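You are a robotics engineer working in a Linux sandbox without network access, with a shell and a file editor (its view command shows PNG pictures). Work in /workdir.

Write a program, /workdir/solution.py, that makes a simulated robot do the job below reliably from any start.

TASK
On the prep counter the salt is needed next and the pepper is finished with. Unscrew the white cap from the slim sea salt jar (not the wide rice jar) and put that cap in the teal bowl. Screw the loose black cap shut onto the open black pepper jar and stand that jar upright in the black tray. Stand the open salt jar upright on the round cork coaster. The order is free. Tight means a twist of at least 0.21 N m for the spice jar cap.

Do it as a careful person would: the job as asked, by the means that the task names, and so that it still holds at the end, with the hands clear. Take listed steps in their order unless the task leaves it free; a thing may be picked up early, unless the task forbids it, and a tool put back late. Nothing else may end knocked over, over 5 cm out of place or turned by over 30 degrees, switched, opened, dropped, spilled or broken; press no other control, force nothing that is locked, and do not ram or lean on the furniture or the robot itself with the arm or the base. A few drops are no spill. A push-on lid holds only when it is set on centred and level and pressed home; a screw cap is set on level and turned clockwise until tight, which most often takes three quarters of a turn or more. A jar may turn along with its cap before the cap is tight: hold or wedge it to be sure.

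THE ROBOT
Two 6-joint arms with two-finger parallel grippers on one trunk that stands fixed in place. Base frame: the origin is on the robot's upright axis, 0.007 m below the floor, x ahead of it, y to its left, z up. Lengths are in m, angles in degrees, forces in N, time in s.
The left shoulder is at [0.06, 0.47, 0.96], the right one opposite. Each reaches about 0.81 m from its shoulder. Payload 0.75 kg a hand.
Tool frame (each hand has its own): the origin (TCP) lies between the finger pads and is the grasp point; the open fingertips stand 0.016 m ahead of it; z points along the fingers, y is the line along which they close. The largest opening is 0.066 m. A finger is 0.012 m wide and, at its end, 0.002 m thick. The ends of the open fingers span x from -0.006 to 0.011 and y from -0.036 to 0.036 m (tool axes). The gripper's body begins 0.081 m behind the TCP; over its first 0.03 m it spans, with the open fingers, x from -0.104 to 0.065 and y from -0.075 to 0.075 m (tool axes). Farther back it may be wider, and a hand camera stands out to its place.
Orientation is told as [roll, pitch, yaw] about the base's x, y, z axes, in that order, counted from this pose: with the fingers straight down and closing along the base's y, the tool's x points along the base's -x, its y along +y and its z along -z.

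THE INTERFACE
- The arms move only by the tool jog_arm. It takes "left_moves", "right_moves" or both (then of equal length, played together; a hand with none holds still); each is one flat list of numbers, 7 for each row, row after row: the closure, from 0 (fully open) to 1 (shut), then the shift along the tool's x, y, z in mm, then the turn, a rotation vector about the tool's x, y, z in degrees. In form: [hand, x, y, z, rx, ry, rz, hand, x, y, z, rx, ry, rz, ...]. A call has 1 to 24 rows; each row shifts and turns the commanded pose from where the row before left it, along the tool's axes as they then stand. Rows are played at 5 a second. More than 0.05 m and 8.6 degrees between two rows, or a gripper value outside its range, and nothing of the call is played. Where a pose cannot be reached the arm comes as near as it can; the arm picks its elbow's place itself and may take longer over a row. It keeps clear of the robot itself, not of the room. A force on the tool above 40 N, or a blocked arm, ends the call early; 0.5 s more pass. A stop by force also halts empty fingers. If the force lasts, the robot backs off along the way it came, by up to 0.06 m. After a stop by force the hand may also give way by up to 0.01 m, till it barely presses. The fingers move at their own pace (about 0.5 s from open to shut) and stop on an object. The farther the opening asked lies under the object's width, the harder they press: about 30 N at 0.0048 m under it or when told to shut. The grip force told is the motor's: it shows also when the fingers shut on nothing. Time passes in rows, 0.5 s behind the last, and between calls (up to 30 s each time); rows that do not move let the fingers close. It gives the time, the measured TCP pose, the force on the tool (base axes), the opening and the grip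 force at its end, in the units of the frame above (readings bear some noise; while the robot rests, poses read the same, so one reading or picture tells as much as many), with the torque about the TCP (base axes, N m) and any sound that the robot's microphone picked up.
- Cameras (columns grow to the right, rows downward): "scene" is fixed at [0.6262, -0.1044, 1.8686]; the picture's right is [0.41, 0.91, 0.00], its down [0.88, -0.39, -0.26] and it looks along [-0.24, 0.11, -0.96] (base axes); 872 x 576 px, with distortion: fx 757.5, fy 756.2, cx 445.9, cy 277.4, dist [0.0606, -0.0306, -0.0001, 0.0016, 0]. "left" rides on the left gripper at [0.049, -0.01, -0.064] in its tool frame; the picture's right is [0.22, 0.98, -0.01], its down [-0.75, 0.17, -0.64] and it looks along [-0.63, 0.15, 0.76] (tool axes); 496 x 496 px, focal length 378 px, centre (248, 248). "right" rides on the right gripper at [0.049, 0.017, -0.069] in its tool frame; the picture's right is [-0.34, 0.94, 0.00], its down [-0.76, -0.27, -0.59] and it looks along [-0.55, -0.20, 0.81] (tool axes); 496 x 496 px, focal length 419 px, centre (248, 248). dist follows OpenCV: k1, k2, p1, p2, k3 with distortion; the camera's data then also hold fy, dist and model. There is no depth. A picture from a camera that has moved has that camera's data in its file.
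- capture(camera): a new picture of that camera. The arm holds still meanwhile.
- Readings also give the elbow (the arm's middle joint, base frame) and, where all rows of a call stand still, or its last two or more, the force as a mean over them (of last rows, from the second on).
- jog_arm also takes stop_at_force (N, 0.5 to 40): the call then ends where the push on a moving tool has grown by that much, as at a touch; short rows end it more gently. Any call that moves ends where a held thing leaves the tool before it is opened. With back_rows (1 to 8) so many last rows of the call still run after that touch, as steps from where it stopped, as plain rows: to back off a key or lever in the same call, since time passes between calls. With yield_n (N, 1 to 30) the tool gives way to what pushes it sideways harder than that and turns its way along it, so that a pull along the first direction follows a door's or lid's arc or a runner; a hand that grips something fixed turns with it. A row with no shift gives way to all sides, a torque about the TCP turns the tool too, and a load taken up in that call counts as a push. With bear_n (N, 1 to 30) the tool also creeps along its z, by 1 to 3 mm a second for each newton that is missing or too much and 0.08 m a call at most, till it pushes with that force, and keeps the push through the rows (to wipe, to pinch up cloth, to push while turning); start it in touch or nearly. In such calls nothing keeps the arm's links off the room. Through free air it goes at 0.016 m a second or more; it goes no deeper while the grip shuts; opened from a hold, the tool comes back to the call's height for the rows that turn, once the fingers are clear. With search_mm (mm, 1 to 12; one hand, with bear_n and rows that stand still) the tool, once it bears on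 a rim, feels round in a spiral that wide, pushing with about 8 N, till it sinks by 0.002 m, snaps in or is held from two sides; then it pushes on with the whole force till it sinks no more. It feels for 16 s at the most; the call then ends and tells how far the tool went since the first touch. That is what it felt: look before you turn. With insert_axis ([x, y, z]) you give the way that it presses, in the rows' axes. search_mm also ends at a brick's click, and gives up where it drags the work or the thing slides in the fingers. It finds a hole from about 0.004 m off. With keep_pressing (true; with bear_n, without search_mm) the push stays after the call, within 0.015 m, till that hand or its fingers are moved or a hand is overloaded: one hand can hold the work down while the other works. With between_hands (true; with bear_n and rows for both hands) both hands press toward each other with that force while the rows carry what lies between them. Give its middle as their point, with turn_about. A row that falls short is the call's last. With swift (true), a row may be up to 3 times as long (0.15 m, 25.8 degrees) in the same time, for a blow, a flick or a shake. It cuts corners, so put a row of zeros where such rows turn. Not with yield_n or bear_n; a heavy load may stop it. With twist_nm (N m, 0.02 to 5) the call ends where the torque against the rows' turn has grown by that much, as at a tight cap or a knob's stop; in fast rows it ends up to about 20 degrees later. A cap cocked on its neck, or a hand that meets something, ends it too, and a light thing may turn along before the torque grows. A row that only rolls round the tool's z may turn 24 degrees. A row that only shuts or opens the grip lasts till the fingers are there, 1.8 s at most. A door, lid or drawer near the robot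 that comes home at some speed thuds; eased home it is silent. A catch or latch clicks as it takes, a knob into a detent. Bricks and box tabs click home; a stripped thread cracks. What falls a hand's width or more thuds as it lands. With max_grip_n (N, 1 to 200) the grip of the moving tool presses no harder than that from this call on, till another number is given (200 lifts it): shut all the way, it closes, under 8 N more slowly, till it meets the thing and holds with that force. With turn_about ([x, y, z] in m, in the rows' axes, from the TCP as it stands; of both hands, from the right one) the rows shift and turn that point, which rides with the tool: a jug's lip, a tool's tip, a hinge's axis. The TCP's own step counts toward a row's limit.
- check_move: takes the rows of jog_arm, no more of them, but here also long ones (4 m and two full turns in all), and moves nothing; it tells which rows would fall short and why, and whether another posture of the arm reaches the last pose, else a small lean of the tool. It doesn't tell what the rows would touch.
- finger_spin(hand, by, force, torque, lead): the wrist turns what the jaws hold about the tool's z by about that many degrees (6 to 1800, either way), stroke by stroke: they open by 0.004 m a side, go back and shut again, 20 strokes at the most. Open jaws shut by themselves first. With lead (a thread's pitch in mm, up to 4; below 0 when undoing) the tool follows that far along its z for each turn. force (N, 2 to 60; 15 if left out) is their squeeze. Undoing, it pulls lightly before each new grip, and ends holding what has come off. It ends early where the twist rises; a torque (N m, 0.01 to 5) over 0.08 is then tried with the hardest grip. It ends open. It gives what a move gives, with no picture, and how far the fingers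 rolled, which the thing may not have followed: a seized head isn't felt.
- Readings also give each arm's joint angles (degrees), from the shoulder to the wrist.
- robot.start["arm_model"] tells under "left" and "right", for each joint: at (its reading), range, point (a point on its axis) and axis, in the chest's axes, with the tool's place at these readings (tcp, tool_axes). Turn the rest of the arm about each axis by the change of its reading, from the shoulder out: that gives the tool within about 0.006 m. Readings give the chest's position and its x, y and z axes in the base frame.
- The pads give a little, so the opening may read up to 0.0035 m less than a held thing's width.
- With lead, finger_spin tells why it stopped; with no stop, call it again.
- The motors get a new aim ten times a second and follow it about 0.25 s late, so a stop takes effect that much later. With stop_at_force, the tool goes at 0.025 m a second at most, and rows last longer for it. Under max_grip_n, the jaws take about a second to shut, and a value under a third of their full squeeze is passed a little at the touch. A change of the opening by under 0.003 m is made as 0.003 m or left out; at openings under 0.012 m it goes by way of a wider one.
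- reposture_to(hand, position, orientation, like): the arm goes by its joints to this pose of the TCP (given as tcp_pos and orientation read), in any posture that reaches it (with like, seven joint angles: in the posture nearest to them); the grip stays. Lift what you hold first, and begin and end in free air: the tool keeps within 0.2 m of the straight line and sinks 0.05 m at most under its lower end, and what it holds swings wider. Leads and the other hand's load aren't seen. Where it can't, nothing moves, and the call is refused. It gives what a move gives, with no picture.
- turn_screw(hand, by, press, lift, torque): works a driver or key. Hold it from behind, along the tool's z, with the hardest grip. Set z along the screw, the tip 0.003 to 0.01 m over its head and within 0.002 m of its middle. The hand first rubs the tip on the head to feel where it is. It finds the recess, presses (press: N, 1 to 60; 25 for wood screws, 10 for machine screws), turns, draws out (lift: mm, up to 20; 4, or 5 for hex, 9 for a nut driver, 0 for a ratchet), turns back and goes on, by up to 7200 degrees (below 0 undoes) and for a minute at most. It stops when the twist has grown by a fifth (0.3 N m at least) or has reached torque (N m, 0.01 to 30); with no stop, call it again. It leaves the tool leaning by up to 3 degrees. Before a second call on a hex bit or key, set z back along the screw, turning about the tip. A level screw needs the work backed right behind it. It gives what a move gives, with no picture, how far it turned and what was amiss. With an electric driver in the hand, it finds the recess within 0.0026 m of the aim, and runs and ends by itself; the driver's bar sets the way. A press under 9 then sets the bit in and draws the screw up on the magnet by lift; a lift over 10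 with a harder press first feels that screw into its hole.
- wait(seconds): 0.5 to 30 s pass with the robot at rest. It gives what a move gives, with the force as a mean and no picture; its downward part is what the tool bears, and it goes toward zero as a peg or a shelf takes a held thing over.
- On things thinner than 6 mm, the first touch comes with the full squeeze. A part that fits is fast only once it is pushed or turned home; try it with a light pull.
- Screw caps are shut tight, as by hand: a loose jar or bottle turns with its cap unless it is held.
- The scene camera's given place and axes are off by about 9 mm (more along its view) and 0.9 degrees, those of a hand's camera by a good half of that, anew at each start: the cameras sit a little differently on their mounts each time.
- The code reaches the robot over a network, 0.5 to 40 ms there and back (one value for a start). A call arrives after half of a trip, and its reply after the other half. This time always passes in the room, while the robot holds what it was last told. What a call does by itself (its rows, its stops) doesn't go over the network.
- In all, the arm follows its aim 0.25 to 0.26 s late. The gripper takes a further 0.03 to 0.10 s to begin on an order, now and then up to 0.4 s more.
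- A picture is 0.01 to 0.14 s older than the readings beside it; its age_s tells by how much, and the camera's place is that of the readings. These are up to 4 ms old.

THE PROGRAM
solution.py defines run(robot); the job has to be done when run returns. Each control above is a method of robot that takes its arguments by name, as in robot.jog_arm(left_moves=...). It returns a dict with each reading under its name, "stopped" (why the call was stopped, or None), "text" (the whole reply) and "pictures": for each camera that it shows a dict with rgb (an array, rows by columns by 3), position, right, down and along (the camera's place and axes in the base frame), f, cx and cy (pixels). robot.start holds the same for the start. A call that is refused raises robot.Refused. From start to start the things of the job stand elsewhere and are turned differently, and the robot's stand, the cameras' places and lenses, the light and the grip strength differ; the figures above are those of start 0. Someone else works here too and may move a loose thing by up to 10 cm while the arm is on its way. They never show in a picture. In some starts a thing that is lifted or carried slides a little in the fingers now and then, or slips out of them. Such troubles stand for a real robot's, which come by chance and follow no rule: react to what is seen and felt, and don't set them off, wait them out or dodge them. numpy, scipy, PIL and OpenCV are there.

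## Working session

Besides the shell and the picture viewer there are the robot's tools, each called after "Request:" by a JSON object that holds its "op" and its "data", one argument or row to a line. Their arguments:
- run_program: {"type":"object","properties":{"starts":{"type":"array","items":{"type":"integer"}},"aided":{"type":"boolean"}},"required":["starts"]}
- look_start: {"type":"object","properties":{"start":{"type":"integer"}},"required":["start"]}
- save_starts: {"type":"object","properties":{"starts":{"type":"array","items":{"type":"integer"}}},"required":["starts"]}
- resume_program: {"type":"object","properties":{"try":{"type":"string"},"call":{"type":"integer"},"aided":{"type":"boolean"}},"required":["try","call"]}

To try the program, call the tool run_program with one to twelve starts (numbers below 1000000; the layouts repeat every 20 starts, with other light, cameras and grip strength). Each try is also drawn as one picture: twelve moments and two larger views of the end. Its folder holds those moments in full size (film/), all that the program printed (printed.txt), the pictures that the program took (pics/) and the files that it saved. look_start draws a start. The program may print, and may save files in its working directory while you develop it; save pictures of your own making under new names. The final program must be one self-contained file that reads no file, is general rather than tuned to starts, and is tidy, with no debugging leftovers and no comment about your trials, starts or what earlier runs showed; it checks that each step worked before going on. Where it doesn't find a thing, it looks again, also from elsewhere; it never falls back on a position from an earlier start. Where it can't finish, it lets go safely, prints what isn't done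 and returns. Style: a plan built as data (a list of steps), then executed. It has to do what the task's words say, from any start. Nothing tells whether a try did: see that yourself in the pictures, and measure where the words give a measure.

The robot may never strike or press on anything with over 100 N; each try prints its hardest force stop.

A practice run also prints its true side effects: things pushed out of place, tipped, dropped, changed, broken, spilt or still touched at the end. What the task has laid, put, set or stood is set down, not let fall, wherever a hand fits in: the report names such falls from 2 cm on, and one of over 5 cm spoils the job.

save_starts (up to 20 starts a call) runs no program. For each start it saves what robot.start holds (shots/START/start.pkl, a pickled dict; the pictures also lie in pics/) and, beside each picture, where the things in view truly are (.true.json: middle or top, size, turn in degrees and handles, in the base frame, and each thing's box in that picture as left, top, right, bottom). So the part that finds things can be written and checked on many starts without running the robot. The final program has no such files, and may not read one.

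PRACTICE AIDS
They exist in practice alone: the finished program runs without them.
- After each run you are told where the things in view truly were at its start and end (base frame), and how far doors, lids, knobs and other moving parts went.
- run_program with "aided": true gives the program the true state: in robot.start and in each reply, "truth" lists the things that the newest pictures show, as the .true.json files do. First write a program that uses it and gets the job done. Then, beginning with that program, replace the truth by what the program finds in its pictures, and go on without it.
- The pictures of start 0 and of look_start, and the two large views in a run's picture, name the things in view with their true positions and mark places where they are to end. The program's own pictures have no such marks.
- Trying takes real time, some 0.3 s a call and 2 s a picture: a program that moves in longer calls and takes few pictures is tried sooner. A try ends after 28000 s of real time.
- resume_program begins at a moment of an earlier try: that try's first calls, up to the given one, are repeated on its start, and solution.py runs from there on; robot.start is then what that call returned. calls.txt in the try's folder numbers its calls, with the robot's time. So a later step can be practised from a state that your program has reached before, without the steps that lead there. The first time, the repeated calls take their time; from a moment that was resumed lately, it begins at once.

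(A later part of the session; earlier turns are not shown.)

```bash
cd /workdir && ls . dev && cat dev/p0_trace.py dev/p1_core.py
```

```text
.:
dev
pics
runs
shots
solution.py
start0
view

dev:
base0.py
base1.py
cal1.py
cal2.py
cal_0.pkl
cal_2.pkl
cal_8.pkl
close.py
crops.py
crops2.py
design.py
edges.pkl
feat.py
fing.pkl
fing0.py
fing1.py
fric.py
fric2.py
gshape.py
lib.py
mkdata.py
p0_trace.py
p1_core.py
p2_arm.py
p3_calib.py
p4_vision.py
reg0.py
reg1.py
reg_0.pkl
reg_2.pkl
reg_8.pkl
scenes.pkl
show.py
t.py
t2.py
tdet.py
tmeas.py
tring.py
x10.py
x11.py
x12.py
x13.py
x6.py
x7.py
x8.py
x9.py
x_common.py
def trace(*a): print(*a)
"""Open the salt jar, shut the pepper jar and put everything in its place.

One hand holds a jar from the side while the other turns its cap from above.
Lengths are in metres and angles in degrees.
"""
from dataclasses import dataclass, replace

import cv2
import numpy as np
from scipy import ndimage
from scipy.optimize import least_squares
from scipy.sparse import coo_matrix, csgraph
from scipy.spatial.transform import Rotation

UP = np.array([0.0, 0.0, 1.0])
ELBOW = np.array([0.0596, 0.0, 0.3])        # seen from the shoulder, upper arm upright
FOREARM = 0.3
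WRIST_TO_TCP = 0.1995
FINGERTIP = 0.016
FULL_OPENING = 0.066
JOINT_PLAY = np.array([0.12, 0.95, 0.28, 0.1, 0.22, 0.1])   # friction's share of a joint's lag
EASY_STRETCH = 0.53                         # of the wrist; beyond it friction reads as a large force
HOLDING_DIP = 12.0                          # of a hand that holds a jar under the other hand
NIMBLE_JOINTS = [0, 4]                      # waist and wrist, which follow small changes best
COUNTER_GUESS = 0.9                         # where the search for the counter's height begins

# The three outline edges of a finger near its tip: tool axes, y counted from the pad.
FINGER_EDGES = np.array([[[15.9, 17.9, -20.7], [8.8, 2.5, 14.8]],
                         [[7.3, -0.1, 16.5], [-2.0, -0.2, 16.2]],
                         [[-1.9, 0.0, 14.8], [-14.5, 3.4, -20.7]]]) / 1000


class Setback(Exception):
    """A step did not work out, but may on another try."""


class Impossible(Exception):
    """A step cannot be done."""


# ---------------------------------------------------------------- geometry

def turn(vector):
    return Rotation.from_rotvec(vector, degrees=True).as_matrix()


def turn_vector(matrix):
    return Rotation.from_matrix(matrix).as_rotvec(degrees=True)


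def cos_sin(angle):
    return np.cos(np.radians(angle)), np.sin(np.radians(angle))


def about_y(angle):
    c, s = cos_sin(angle)
    return np.array([[c, 0, s], [0, 1, 0], [-s, 0, c]])


def about_z(angle):
    c, s = cos_sin(angle)
    return np.array([[c, -s, 0], [s, c, 0], [0, 0, 1]])


def length(vector):
    return np.linalg.norm(vector, axis=-1)


def at_height(xy, z):
    xy = np.asarray(xy, float)[..., :2]
    return np.concatenate([xy, np.broadcast_to(z, xy.shape[:-1])[..., None]], -1)


def circle(radius, z=0.0, count=48):
    return at_height(radius * np.stack(cos_sin(np.arange(count) * 360 / count), -1), z)


def ramp(value, zero, one):
    return np.clip((value - zero) / (one - zero), 0, 1)


def grid(*axes):
    return np.stack(np.meshgrid(*axes, indexing="ij"), -1)


def lattice(*axes):
    return grid(*axes).reshape(-1, len(axes))


# ---------------------------------------------------------------- pictures

def sample(image, pixels):
    return ndimage.map_coordinates(image, [pixels[..., 1], pixels[..., 0]], order=1, mode="nearest")


class View:
    """A picture with the place and the lens of its camera."""

    def __init__(self, picture):
        self.rgb = np.ascontiguousarray(picture["rgb"], np.uint8)
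        self.grey = self.rgb.astype(np.float32).mean(2)
        self.position = np.array(picture["position"], float)
        axes = np.c_[picture["right"], picture["down"], picture["along"]]
        self.axes = Rotation.from_matrix(axes).as_matrix()
        self.lens = np.array([[picture["f"], 0, picture["cx"]],
                              [0, picture.get("fy", picture["f"]), picture["cy"]], [0, 0, 1.0]])
        self.distortion = np.array(picture.get("dist", np.zeros(5)), float)
        self.clear = np.ones(self.grey.shape, np.float32)    # 0 where the robot hides the room

    def pixels(self, local):
        """Pixels of points given in the camera's own axes."""
        depth = np.maximum(local[..., 2], 1e-3)
        x, y = local[..., 0] / depth, local[..., 1] / depth
        if self.distortion.any():
            k1, k2, p1, p2, k3 = self.distortion
            r2 = np.minimum(x * x + y * y, 1.0)
            gain = 1 + r2 * (k1 + r2 * (k2 + r2 * k3))
            x, y = (x * gain + 2 * p1 * x * y + p2 * (r2 + 2 * x * x),
                    y * gain + 2 * p2 * x * y + p1 * (r2 + 2 * y * y))
        return np.stack([x, y], -1) * np.diag(self.lens)[:2] + self.lens[:2, 2]

    def project(self, points):
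        return self.pixels((points - self.position) @ self.axes)

    def inside(self, pixels, margin=2):
        size = np.array(self.grey.shape[::-1])
        return ((pixels >= margin) & (pixels < size - 1 - margin)).all(-1)

    def sees(self, points):
        pixels = self.project(points)
        return self.inside(pixels) & (sample(self.clear, pixels) > 0.99)

    def hide(self, corners):
        """Mark what a convex solid covers as out of sight."""
        local = (corners - self.position) @ self.axes
        if local[:, 2].max() > 0.02:
            outline = cv2.convexHull(np.clip(self.pixels(local), -20000, 20000).astype(np.int32))
            cv2.fillConvexPoly(self.clear, outline, 0)
            cv2.polylines(self.clear, [outline], True, 0, 9)

    def unwarp(self, image, points):
        """The image as it falls on a grid of points in the room."""
        pixels = np.clip(self.project(points), -9, 9999).astype(np.float32)
        return cv2.remap(image, pixels, None, cv2.INTER_LINEAR)


def strongest_edges(image, pixels, normals, reach):
    """Where the image rises most steeply along each normal, and by how much."""
    steps = np.arange(-reach, reach + 0.01, 0.2)
    along = normals[..., None, :]
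    line = pixels[..., None, :] + steps[:, None] * along
    rise = sample(image, line + along) - sample(image, line - along)
    return pixels + steps[rise.argmax(-1)][..., None] * normals, rise.max(-1)


def soften(errors):
    """Errors in standard deviations, flattened so that outliers count little."""
    return errors / (1 + (errors / 2) ** 2) ** 0.4
```

```bash
cd /workdir && cat dev/p2_arm.py dev/p3_calib.py
```

```text
# ---------------------------------------------------------------- the arms

def finger_solids(opening):
    """The corners of both fingers, in tool axes."""
    finger = np.r_[lattice([-0.002, 0.009], [0.0, 0.0025], [0.016]),
                   lattice([-0.026, 0.026], [0.005, 0.03], [-0.05])] + [0, opening / 2, 0]
    return [finger, finger * [1, -1, 1]]


RAIL = lattice([-0.033, 0.033], [-0.075, 0.075], [-0.103, -0.081])
BRACKET = np.r_[lattice([-0.104], [-0.023, 0.023], [-0.101]), lattice([-0.114, -0.03], [-0.023, 0.023], [-0.119, -0.14])]
HOUSING = lattice([-0.035, 0.035], [-0.035, 0.035], [-0.22, -0.103])


@dataclass(frozen=True)
class Pose:
    """A tool pose whose fingers point away from the shoulder, `dip` degrees downward."""
    position: np.ndarray
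    dip: float = 90.0
    roll: float = 0.0

    def raised(self, height):
        return replace(self, position=self.position + height * UP)


class Arm:
    """One arm: its kinematics, its calibration and its moves."""

    def __init__(self, robot, name, readings):
        self.robot, self.name, self.readings = robot, name, readings
        self.side = 1 if name == "right" else -1
        self.signs = np.array([self.side, 1, 1, self.side, 1, self.side])
        self.told_shoulder = np.add(robot.start["arm_model"][name]["point"][1], readings["chest position"])
        self.shift = np.zeros(3)            # the shoulder's true place less the one that is told
        self.offsets = np.zeros(6)          # true joint angles less those that are read
        self.mount_error = np.zeros(6)      # the camera's true shift and turn on its bracket
        self.aim = self.joints()
        self.heading = np.zeros(6)          # the way that each joint last went
        self.opening = FULL_OPENING
        self.goal = Pose(self.frame()[0], roll=self.aim[5])
        self.stopped = None
        view = View(robot.start["pictures"][name])
        position, axes = self.read_frame()
        self.mount = axes.T @ (view.position - position), axes.T @ view.axes

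    @property
    def shoulder(self):
        return self.told_shoulder + self.shift

    def read(self, what):
        return np.array(self.readings[f"{self.name}_{what}"], float)

    def read_frame(self):
        axes = Rotation.from_euler("xyz", self.read("orientation"), degrees=True).as_matrix()
        return self.read("tcp_pos"), axes @ about_y(180)

    def chain(self, joints):
        """Elbow, wrist and tool axes at these joint angles."""
        upper = about_z(joints[0]) @ about_y(joints[1])
        lower = upper @ about_y(joints[2])
        elbow = self.shoulder + upper @ ELBOW
        axes = lower @ about_z(joints[3]) @ about_y(joints[4]) @ about_z(joints[5])
        return elbow, elbow + FOREARM * lower[:, 2], axes

    def forward(self, joints):
        _, wrist, axes = self.chain(joints)
        return wrist + WRIST_TO_TCP * axes[:, 2], axes

    def levers(self, joints):
        """How far the TCP goes for one degree of each joint."""
        return np.array([self.forward(joints + step)[0] - self.forward(joints - step)[0]
                         for step in np.eye(6) / 2]).T

    def joints(self):
        """The joint readings, sharpened by the finer reading of the TCP."""
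        joints = self.read("joint angles")[[0, 1, 3, 4, 5, 6]] * self.signs
        levers = self.levers(joints)
        miss = self.read("tcp_pos") + self.shift - self.forward(joints)[0]
        return joints + levers.T @ np.linalg.solve(levers @ levers.T + 2e-6 * np.eye(3), miss)

    def frame(self):
        """The tool's true position and axes."""
        return self.forward(self.joints() + self.offsets)

    def true_mount(self, error):
        return self.mount[0] + error[:3], turn(error[3:]) @ self.mount[1]

    def camera_frame(self, told, joints):
        """The camera's true position and axes, from those that its picture tells."""
        read_position, read_axes = self.forward(joints)
        position, axes = self.forward(joints + self.offsets)
        told_axes = told[1] @ self.mount[1].T
        position = position + told[0] + self.shift - told_axes @ self.mount[0] - read_position
        axes = axes @ read_axes.T @ told_axes
        shift, tilt = self.true_mount(self.mount_error)
        return position + axes @ shift, axes @ tilt

    def solids(self):
        """The corners of the arm's parts as it stands: the fingers first."""
        position, axes = self.frame()
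        elbow, wrist, _ = self.chain(self.joints() + self.offsets)
        cube = lattice(*[[-1, 1]] * 3)
        hand = finger_solids(self.read("width")) + [RAIL + 0.03 * UP, RAIL, BRACKET, HOUSING,
                                                    self.mount[0] + 0.02 * cube]
        thickness = 0.04 * cube @ about_z(self.bearing(wrist)).T
        return ([position + part @ axes.T for part in hand]
                + [np.r_[elbow + thickness, end + thickness] for end in (wrist, self.shoulder)])

    def bearing(self, position):
        away = np.asarray(position)[..., :2] - self.shoulder[:2]
        return np.degrees(np.arctan2(away[..., 1], away[..., 0]))

    def axes_at(self, pose):
        return about_z(self.bearing(pose.position)) @ about_y(90 + pose.dip) @ about_z(pose.roll)

    def inverse(self, pose):
        """True joint angles for a pose, or for one with an array of positions."""
        away = pose.position - self.shoulder
        cos, sin = cos_sin(pose.dip)
        out, up = length(away[..., :2]) - WRIST_TO_TCP * cos, away[..., 2] + WRIST_TO_TCP * sin
        upper, crook = length(ELBOW), np.arctan2(ELBOW[0], ELBOW[2])
        bend = np.arccos(np.clip((out ** 2 + up ** 2 - upper ** 2 - FOREARM ** 2)
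                                 / (2 * upper * FOREARM), -1, 1))
        lean = np.arctan2(out, up) - np.arctan2(FOREARM * np.sin(bend), upper + FOREARM * np.cos(bend))
        shoulder, elbow = np.degrees(lean - crook), np.degrees(bend + crook)
        return np.stack(np.broadcast_arrays(self.bearing(pose.position), shoulder, elbow, 0.0,
                                            90 + pose.dip - shoulder - elbow, pose.roll), -1)

    def reaches(self, pose):
        joints = self.inverse(pose) - self.offsets
        return ((joints >= [-100, -60, 24, -90, -90, -168]) & (joints <= [100, 66, 155, 90, 123, 168])).all(-1)

    def stretch(self, pose):
        """How far the wrist is from the shoulder."""
        away = pose.position - self.shoulder
        cos, sin = cos_sin(pose.dip)
        return np.hypot(length(away[..., :2]) - WRIST_TO_TCP * cos, away[..., 2] + WRIST_TO_TCP * sin)

    def above(self, pose, height):
        """A pose over another, with less dip where the elbow would else have to straighten."""
        stretch = max(self.stretch(pose), EASY_STRETCH)
        away = pose.position + height * UP - self.shoulder
        span = length(away)
        corner = np.arccos(np.clip((span ** 2 + WRIST_TO_TCP ** 2 - stretch ** 2) / (2 * span * WRIST_TO_TCP), -1, 1))
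        dip = np.degrees(corner - np.arcsin(away[2] / span))
        return Pose(pose.position + height * UP, min(pose.dip, max(dip, HOLDING_DIP)), pose.roll)

    def call(self, control, **arguments):
        reply = control(**arguments)
        self.readings.update(reply)
        self.stopped = reply["stopped"]
        if self.stopped or "out of reach" in reply["text"]:
            self.aim, self.heading = self.joints(), np.zeros(6)
            return False
        return True

    def play(self, aims, **options):
        """Lead the motors through these joint angles. Tells whether they got to the end."""
        closure = float(np.clip(1 - self.opening / FULL_OPENING, 0, 1))
        for first in range(0, len(aims), 24):
            rows = []
            for aim in aims[first:first + 24]:
                (start, axes), (end, end_axes) = self.forward(self.aim), self.forward(aim)
                rows += [closure, *(1000 * axes.T @ (end - start)), *turn_vector(axes.T @ end_axes)]
                self.aim = aim
            if not self.call(self.robot.jog_arm, **{f"{self.name}_moves": [float(v) for v in rows]}, **options):
                return False
        return True

    def advance(self, changes, trim=0.0, **options):
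        """Turn the joints by one change after another, taking up the friction where one reverses."""
        aims = [self.aim]
        for change in changes:
            heading = np.where(abs(change) > 0.02, np.sign(change), self.heading)
            aims.append(aims[-1] + change + trim / len(changes) + (heading - self.heading) * JOINT_PLAY)
            self.heading = heading
        return self.play(aims[1:] + aims[-1:], **options)

    def swing(self, pose):
        """Go to a pose by the joints, through free air."""
        aim = self.inverse(pose) - self.offsets
        position, axes = self.forward(aim)
        angles = Rotation.from_matrix(axes @ about_y(180)).as_euler("xyz", degrees=True)
        heading = np.clip(aim - self.aim, -1, 1)
        if not self.call(self.robot.reposture_to, hand=self.name, position=(position - self.shift).tolist(),
                         orientation=angles.tolist(), like=np.insert(aim * self.signs, 2, 0).tolist()):
            raise Setback(f"the {self.name} arm was stopped on its way")
        self.aim, self.heading, self.goal = aim, heading, pose

    def glide(self, *poses, pace=0.015):
        """Go through poses on straight lines, `pace` metres a row."""
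        path = [self.goal]
        for pose in poses:
            last = path[-1]
            count = int(np.ceil(max(length(pose.position - last.position) / pace, 1,
                                    np.hypot(pose.dip - last.dip, pose.roll - last.roll) / 4.5)))
            path += [Pose(last.position + t * (pose.position - last.position),
                          last.dip + t * (pose.dip - last.dip), last.roll + t * (pose.roll - last.roll))
                     for t in np.arange(1, count + 1) / count]
        now = self.pose()
        stray = self.inverse(self.goal.raised(max(now.position[2] - self.goal.position[2], 0))) - self.inverse(now)
        self.goal = path[-1]
        if not self.advance(np.diff([self.inverse(pose) for pose in path], axis=0), stray):
            self.fall_short()

    def fall_short(self):
        self.goal = self.pose()
        raise Setback(f"the {self.name} arm fell short: {self.stopped or 'out of reach'}")

    def pose(self):
        """The position and dip that the tool truly has."""
        joints = self.joints() + self.offsets
        return Pose(self.forward(joints)[0], joints[[1, 2, 4]].sum() - 90, self.goal.roll)

    def step_down(self, pose, step):
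        """Sink by a step towards a pose, correcting what is amiss sideways."""
        now = self.pose()
        height = now.position[2] - pose.position[2]
        level, below = self.above(pose, height), self.above(pose, height - step)
        change = self.inverse(below) - self.inverse(level)
        if step > 0.01:
            change += 0.7 * (self.inverse(level) - self.inverse(now))
        else:
            levers = self.levers(self.inverse(now)).T[NIMBLE_JOINTS]
            change[NIMBLE_JOINTS] += 0.7 * levers @ (level.position - now.position) / length(levers) ** 2
        self.heading = np.clip(self.heading + change / JOINT_PLAY, -1, 1)
        if not self.play([self.aim + change] * 2):
            self.fall_short()
        trace("   descend", self.name, round(step * 1000, 1), round((self.frame()[0][2] - now.position[2] + step) * 1000, 1), ((self.frame()[0] - pose.position) * 1000).round(1), round(self.pose().dip - below.dip, 1), self.read("ft_force"))
        self.goal = self.above(pose, self.frame()[0][2] - pose.position[2])

    def descend(self, pose, feel=0.0):
        """Come straight down to a pose in ever shorter steps, and with `feel` up to that much farther.

        Tells whether something held the tool back.
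        """
        friction = 7.0
        for _ in range(70):
            height = self.frame()[0][2] - pose.position[2]
            if height < 0.0007 - feel:
                return False
            self.step_down(pose, np.clip(height / 2.5, 0.0016, 0.02))
            force = self.read("ft_force")[2]
            if force > friction + (4 if height < 0.002 else 10):
                return True
            if height > 0.002:
                friction = max(friction, min(force, friction + 1))
        raise Setback(f"the {self.name} hand does not come down")

    def rise(self, pose):
        """Go up to a pose, in spite of the friction."""
        for _ in range(5):
            self.glide(pose, pace=0.008)
            if self.frame()[0][2] > pose.position[2] - 0.003:
                return

    def set_opening(self, opening, force=200):
        self.opening = opening
        self.play([self.aim] * 3, max_grip_n=force)
        return float(self.read("width"))

    def roll_to(self, roll, pace=20, **options):
        """Turn the wrist alone. Tells whether it got there."""
        count = int(np.ceil(max(abs(roll - self.goal.roll) / pace, 1)))
        change = np.eye(6)[5] * (roll - self.goal.roll) / count
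        self.goal = replace(self.goal, roll=roll)
        return self.advance([change] * count, **options)


# ---------------------------------------------------------------- calibration

class Sighting:
    """Points of the counter that both the scene camera and a hand's camera show."""
    WOBBLE = np.array([0.0007] * 3 + [0.12] * 3)       # how far a hand's camera strays from any model
    BLUR = 0.025                                       # pixels, in the mean of all matches

    def __init__(self, arm, view, told, scene, points, pixels):
        self.arm, self.view, self.told, self.joints = arm, view, told, arm.joints()
        self.rays, self.pixels = (points - scene.position) @ scene.axes, pixels
        level = self.misses(points, view.position, view.axes)
        self.sway = np.array([self.misses(points, view.position + step[:3], turn(step[3:]) @ view.axes) - level
                              for step in np.diag(self.WOBBLE)]).T
        self.explain = np.linalg.solve(self.sway.T @ self.sway + np.eye(6), self.sway.T)

    def misses(self, points, position, axes):
        misses = self.view.pixels((points - position) @ axes) - self.pixels
        return misses.ravel() / (self.BLUR * np.sqrt(len(points)))

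    def errors(self, scene_frame, counter):
        """How far the camera is from where the model has it, then what is left in the pixels."""
        origin, rays = scene_frame[0], self.rays @ scene_frame[1].T
        camera = self.arm.camera_frame(self.told, self.joints)
        misses = self.misses(origin + rays * (counter - origin[2]) / rays[:, 2:], *camera)
        stray = self.explain @ misses
        return np.r_[stray, misses - self.sway @ stray]


class Calibration:
    """Finds the true joint angles, camera places and counter height.

    The hand cameras' pictures of the counter's speckles are matched to the scene
    camera's, and each hand camera is also set against its own fingers.
    """
    CELL = 0.0015
    PATCH = 10
    SCENE_SPREAD = [0.009, 0.009, 0.018, 0.7, 0.7, 0.7, 0.015]
    MOUNT_SPREAD = [0.005] * 3 + [0.4] * 3
    ARM_SPREAD = [1.5, 0.5, 0.7, 3, 3, 3] + MOUNT_SPREAD + [0.007, 0.007, 0.003]
    # Where a hand takes its pictures: x, y towards its own side, z, dip, roll.
    STATIONS = [(0.45, 0.4, 1.08, 100, -50), (0.3, 0.45, 1.12, 30, -160), (0.46, 0.1, 1.13, 30, -110),
                (0.42, -0.13, 1.16, 15, -110), (0.36, -0.02, 1.09, 70, 0), (0.36, -0.13, 1.18, 30, 110),
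                (0.42, 0.25, 1.13, 30, 110), (0.3, 0.2, 1.09, 90, 60), (0.38, 0.1, 1.08, 90, -20)]

    def __init__(self, scene, arms):
        self.scene, self.arms = scene, arms
        self.plane = at_height(grid(np.arange(0.22, 0.82, self.CELL), np.arange(-0.6, 0.6, self.CELL)),
                               COUNTER_GUESS)
        self.speckles = self.texture(scene)
        self.sightings = []
        self.pictures = {arm: [] for arm in arms}
        self.fingers = {}
        self.scene_frame = scene.position, scene.axes
        self.counter = COUNTER_GUESS

    def texture(self, view):
        flat = view.unwarp(np.log(view.grey + 20), self.plane)
        return np.clip(cv2.GaussianBlur(flat, (0, 0), 0.8) - cv2.GaussianBlur(flat, (0, 0), 3), -0.15, 0.15)

    def match_patches(self, view, reach, least):
        """Points of the scene camera's counter, and the pixels at which a hand's view shows them."""
        own, half = self.texture(view), self.PATCH
        padded = np.pad(self.speckles, reach)
        cells = grid(*[np.arange(half, size - half, half) for size in own.shape]).reshape(-1, 2)
        centres = view.project(self.plane[cells[:, 0], cells[:, 1]])
        shown = view.inside(centres, 20)
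        points, pixels = [], []
        for (row, column), pixel in zip(cells[shown], centres[shown]):
            patch = own[row - half:row + half + 1, column - half:column + half + 1]
            if patch.std() < 0.012:
                continue
            area = padded[row - half:row + half + 2 * reach + 1, column - half:column + half + 2 * reach + 1]
            scores = cv2.matchTemplate(area, patch, cv2.TM_CCOEFF_NORMED)
            _, best, _, (j, i) = cv2.minMaxLoc(scores)
            if best > least and 0 < min(i, j) and max(i, j) < 2 * reach:
                low, high = scores[[i - 1, i], [j, j - 1]], scores[[i + 1, i], [j, j + 1]]
                shift = np.array([i, j]) - reach + (high - low) / (2 * (2 * best - low - high) + 1e-9)
                points.append(self.plane[row, column] + at_height(shift * self.CELL, 0))
                pixels.append(pixel)
        return np.array(points), np.array(pixels)

    def add(self, arm, view):
        """Take in a picture of a hand's camera. Tells whether the counter was recognised in it."""
        told = view.position, view.axes
        self.pictures[arm].append(view)
        for reach, least, slack in ((40, 0.5, 2.0), (6, 0.6, 1.0), (3, 0.7, 0.5)):
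            points, pixels = self.match_patches(view, reach, least)
            if len(points) < 10:
                return False
            _, good = cv2.findHomography(pixels, points[:, :2] / self.CELL, cv2.RANSAC, slack)
            if good is None or good.sum() < 10:
                return False
            points, pixels = points[good.ravel() > 0], pixels[good.ravel() > 0]
            spin, shift = cv2.solvePnPRefineLM(points, pixels, view.lens, view.distortion,
                                               cv2.Rodrigues(view.axes.T)[0],
                                               (-view.axes.T @ view.position).reshape(3, 1))
            view.axes = cv2.Rodrigues(spin)[0].T
            view.position = -view.axes @ shift.ravel()
        if len(points) < 40 or length(view.position - told[0]) > 0.1:
            return False
        self.sightings.append(Sighting(arm, view, told, self.scene, points, pixels))
        return True

    @staticmethod
    def finger_outline(view, width, position, axes):
        """Pixels along the fingers' edges and their outward normals, for a camera at this mount."""
        one = FINGER_EDGES + [0, width / 2, 0]
        edges = np.concatenate([one * [1, -1, 1], one[:, ::-1]])
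        share = np.linspace(0.15, 0.85, 10)[:, None]
        points = edges[:, :1] * (1 - share) + edges[:, 1:] * share
        pixels = view.pixels((points - position[..., None, None, :]) @ axes)
        normals = (pixels[..., -1:, ::-1] - pixels[..., :1, ::-1]) * [1, -1]
        return pixels, normals / length(normals)[..., None]

    def finger_errors(self, arm, mount_error):
        view, width, found, good = self.fingers[arm]
        pixels, normals = self.finger_outline(view, width, *arm.true_mount(mount_error))
        return soften(((found - pixels) * normals).sum(-1)[good] / 0.6)

    def find_fingers(self, arm):
        """Find the open fingers' edges in the blend of a hand's pictures."""
        view, width = self.pictures[arm][0], float(arm.read("width"))
        blend = cv2.GaussianBlur(np.mean([shot.grey for shot in self.pictures[arm]], 0), (0, 0), 1)
        shifts = grid(*[np.arange(-0.015, 0.0151, 0.0015)] * 3).reshape(-1, 3)
        pixels, normals = self.finger_outline(view, width, arm.mount[0] + shifts, arm.mount[1])
        rise = sample(np.sqrt(blend), pixels + 5 * normals) - sample(np.sqrt(blend), pixels - 5 * normals)
        error = np.r_[shifts[np.clip(rise, -3, 3).mean((1, 2)).argmax()], 0, 0, 0]
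        for reach in (9, 5, 3):
            pixels, normals = self.finger_outline(view, width, *arm.true_mount(error))
            found, rise = strongest_edges(blend, pixels, normals, reach)
            self.fingers[arm] = view, width, found, (rise > 10) & view.inside(found)
            error = least_squares(lambda e: np.r_[self.finger_errors(arm, e), e / self.MOUNT_SPREAD],
                                  error, x_scale=self.MOUNT_SPREAD).x
        return error

    def apply(self, values):
        self.scene_frame = self.scene.position + values[:3], turn(values[3:6]) @ self.scene.axes
        self.counter = COUNTER_GUESS + values[6]
        for arm, own in zip(self.arms, values[7:].reshape(len(self.arms), -1)):
            arm.offsets, arm.mount_error, arm.shift = np.split(own, [6, 12])

    def solve(self):
        """Fit everything to all the pictures, leaving out any that does not agree with the rest."""
        spread = np.array(self.SCENE_SPREAD + self.ARM_SPREAD * len(self.arms))
        guess = np.concatenate([np.zeros(7)] + [np.pad(self.find_fingers(arm), (6, 3)) for arm in self.arms])

        def errors(scaled):
            self.apply(scaled * spread)
            return np.concatenate([scaled] + [self.finger_errors(arm, arm.mount_error) for arm in self.arms]
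                                  + [each.errors(self.scene_frame, self.counter) for each in self.sightings])

        while all(sum(each.arm is arm for each in self.sightings) >= 4 for arm in self.arms):
            self.apply(least_squares(errors, guess / spread, method="lm", ftol=1e-4).x * spread)
            misfits = [length(each.errors(self.scene_frame, self.counter)[:6]) for each in self.sightings]
            if max(misfits) < 6:
                return
            del self.sightings[int(np.argmax(misfits))]
        raise Setback("the hand cameras did not recognise the counter")
```

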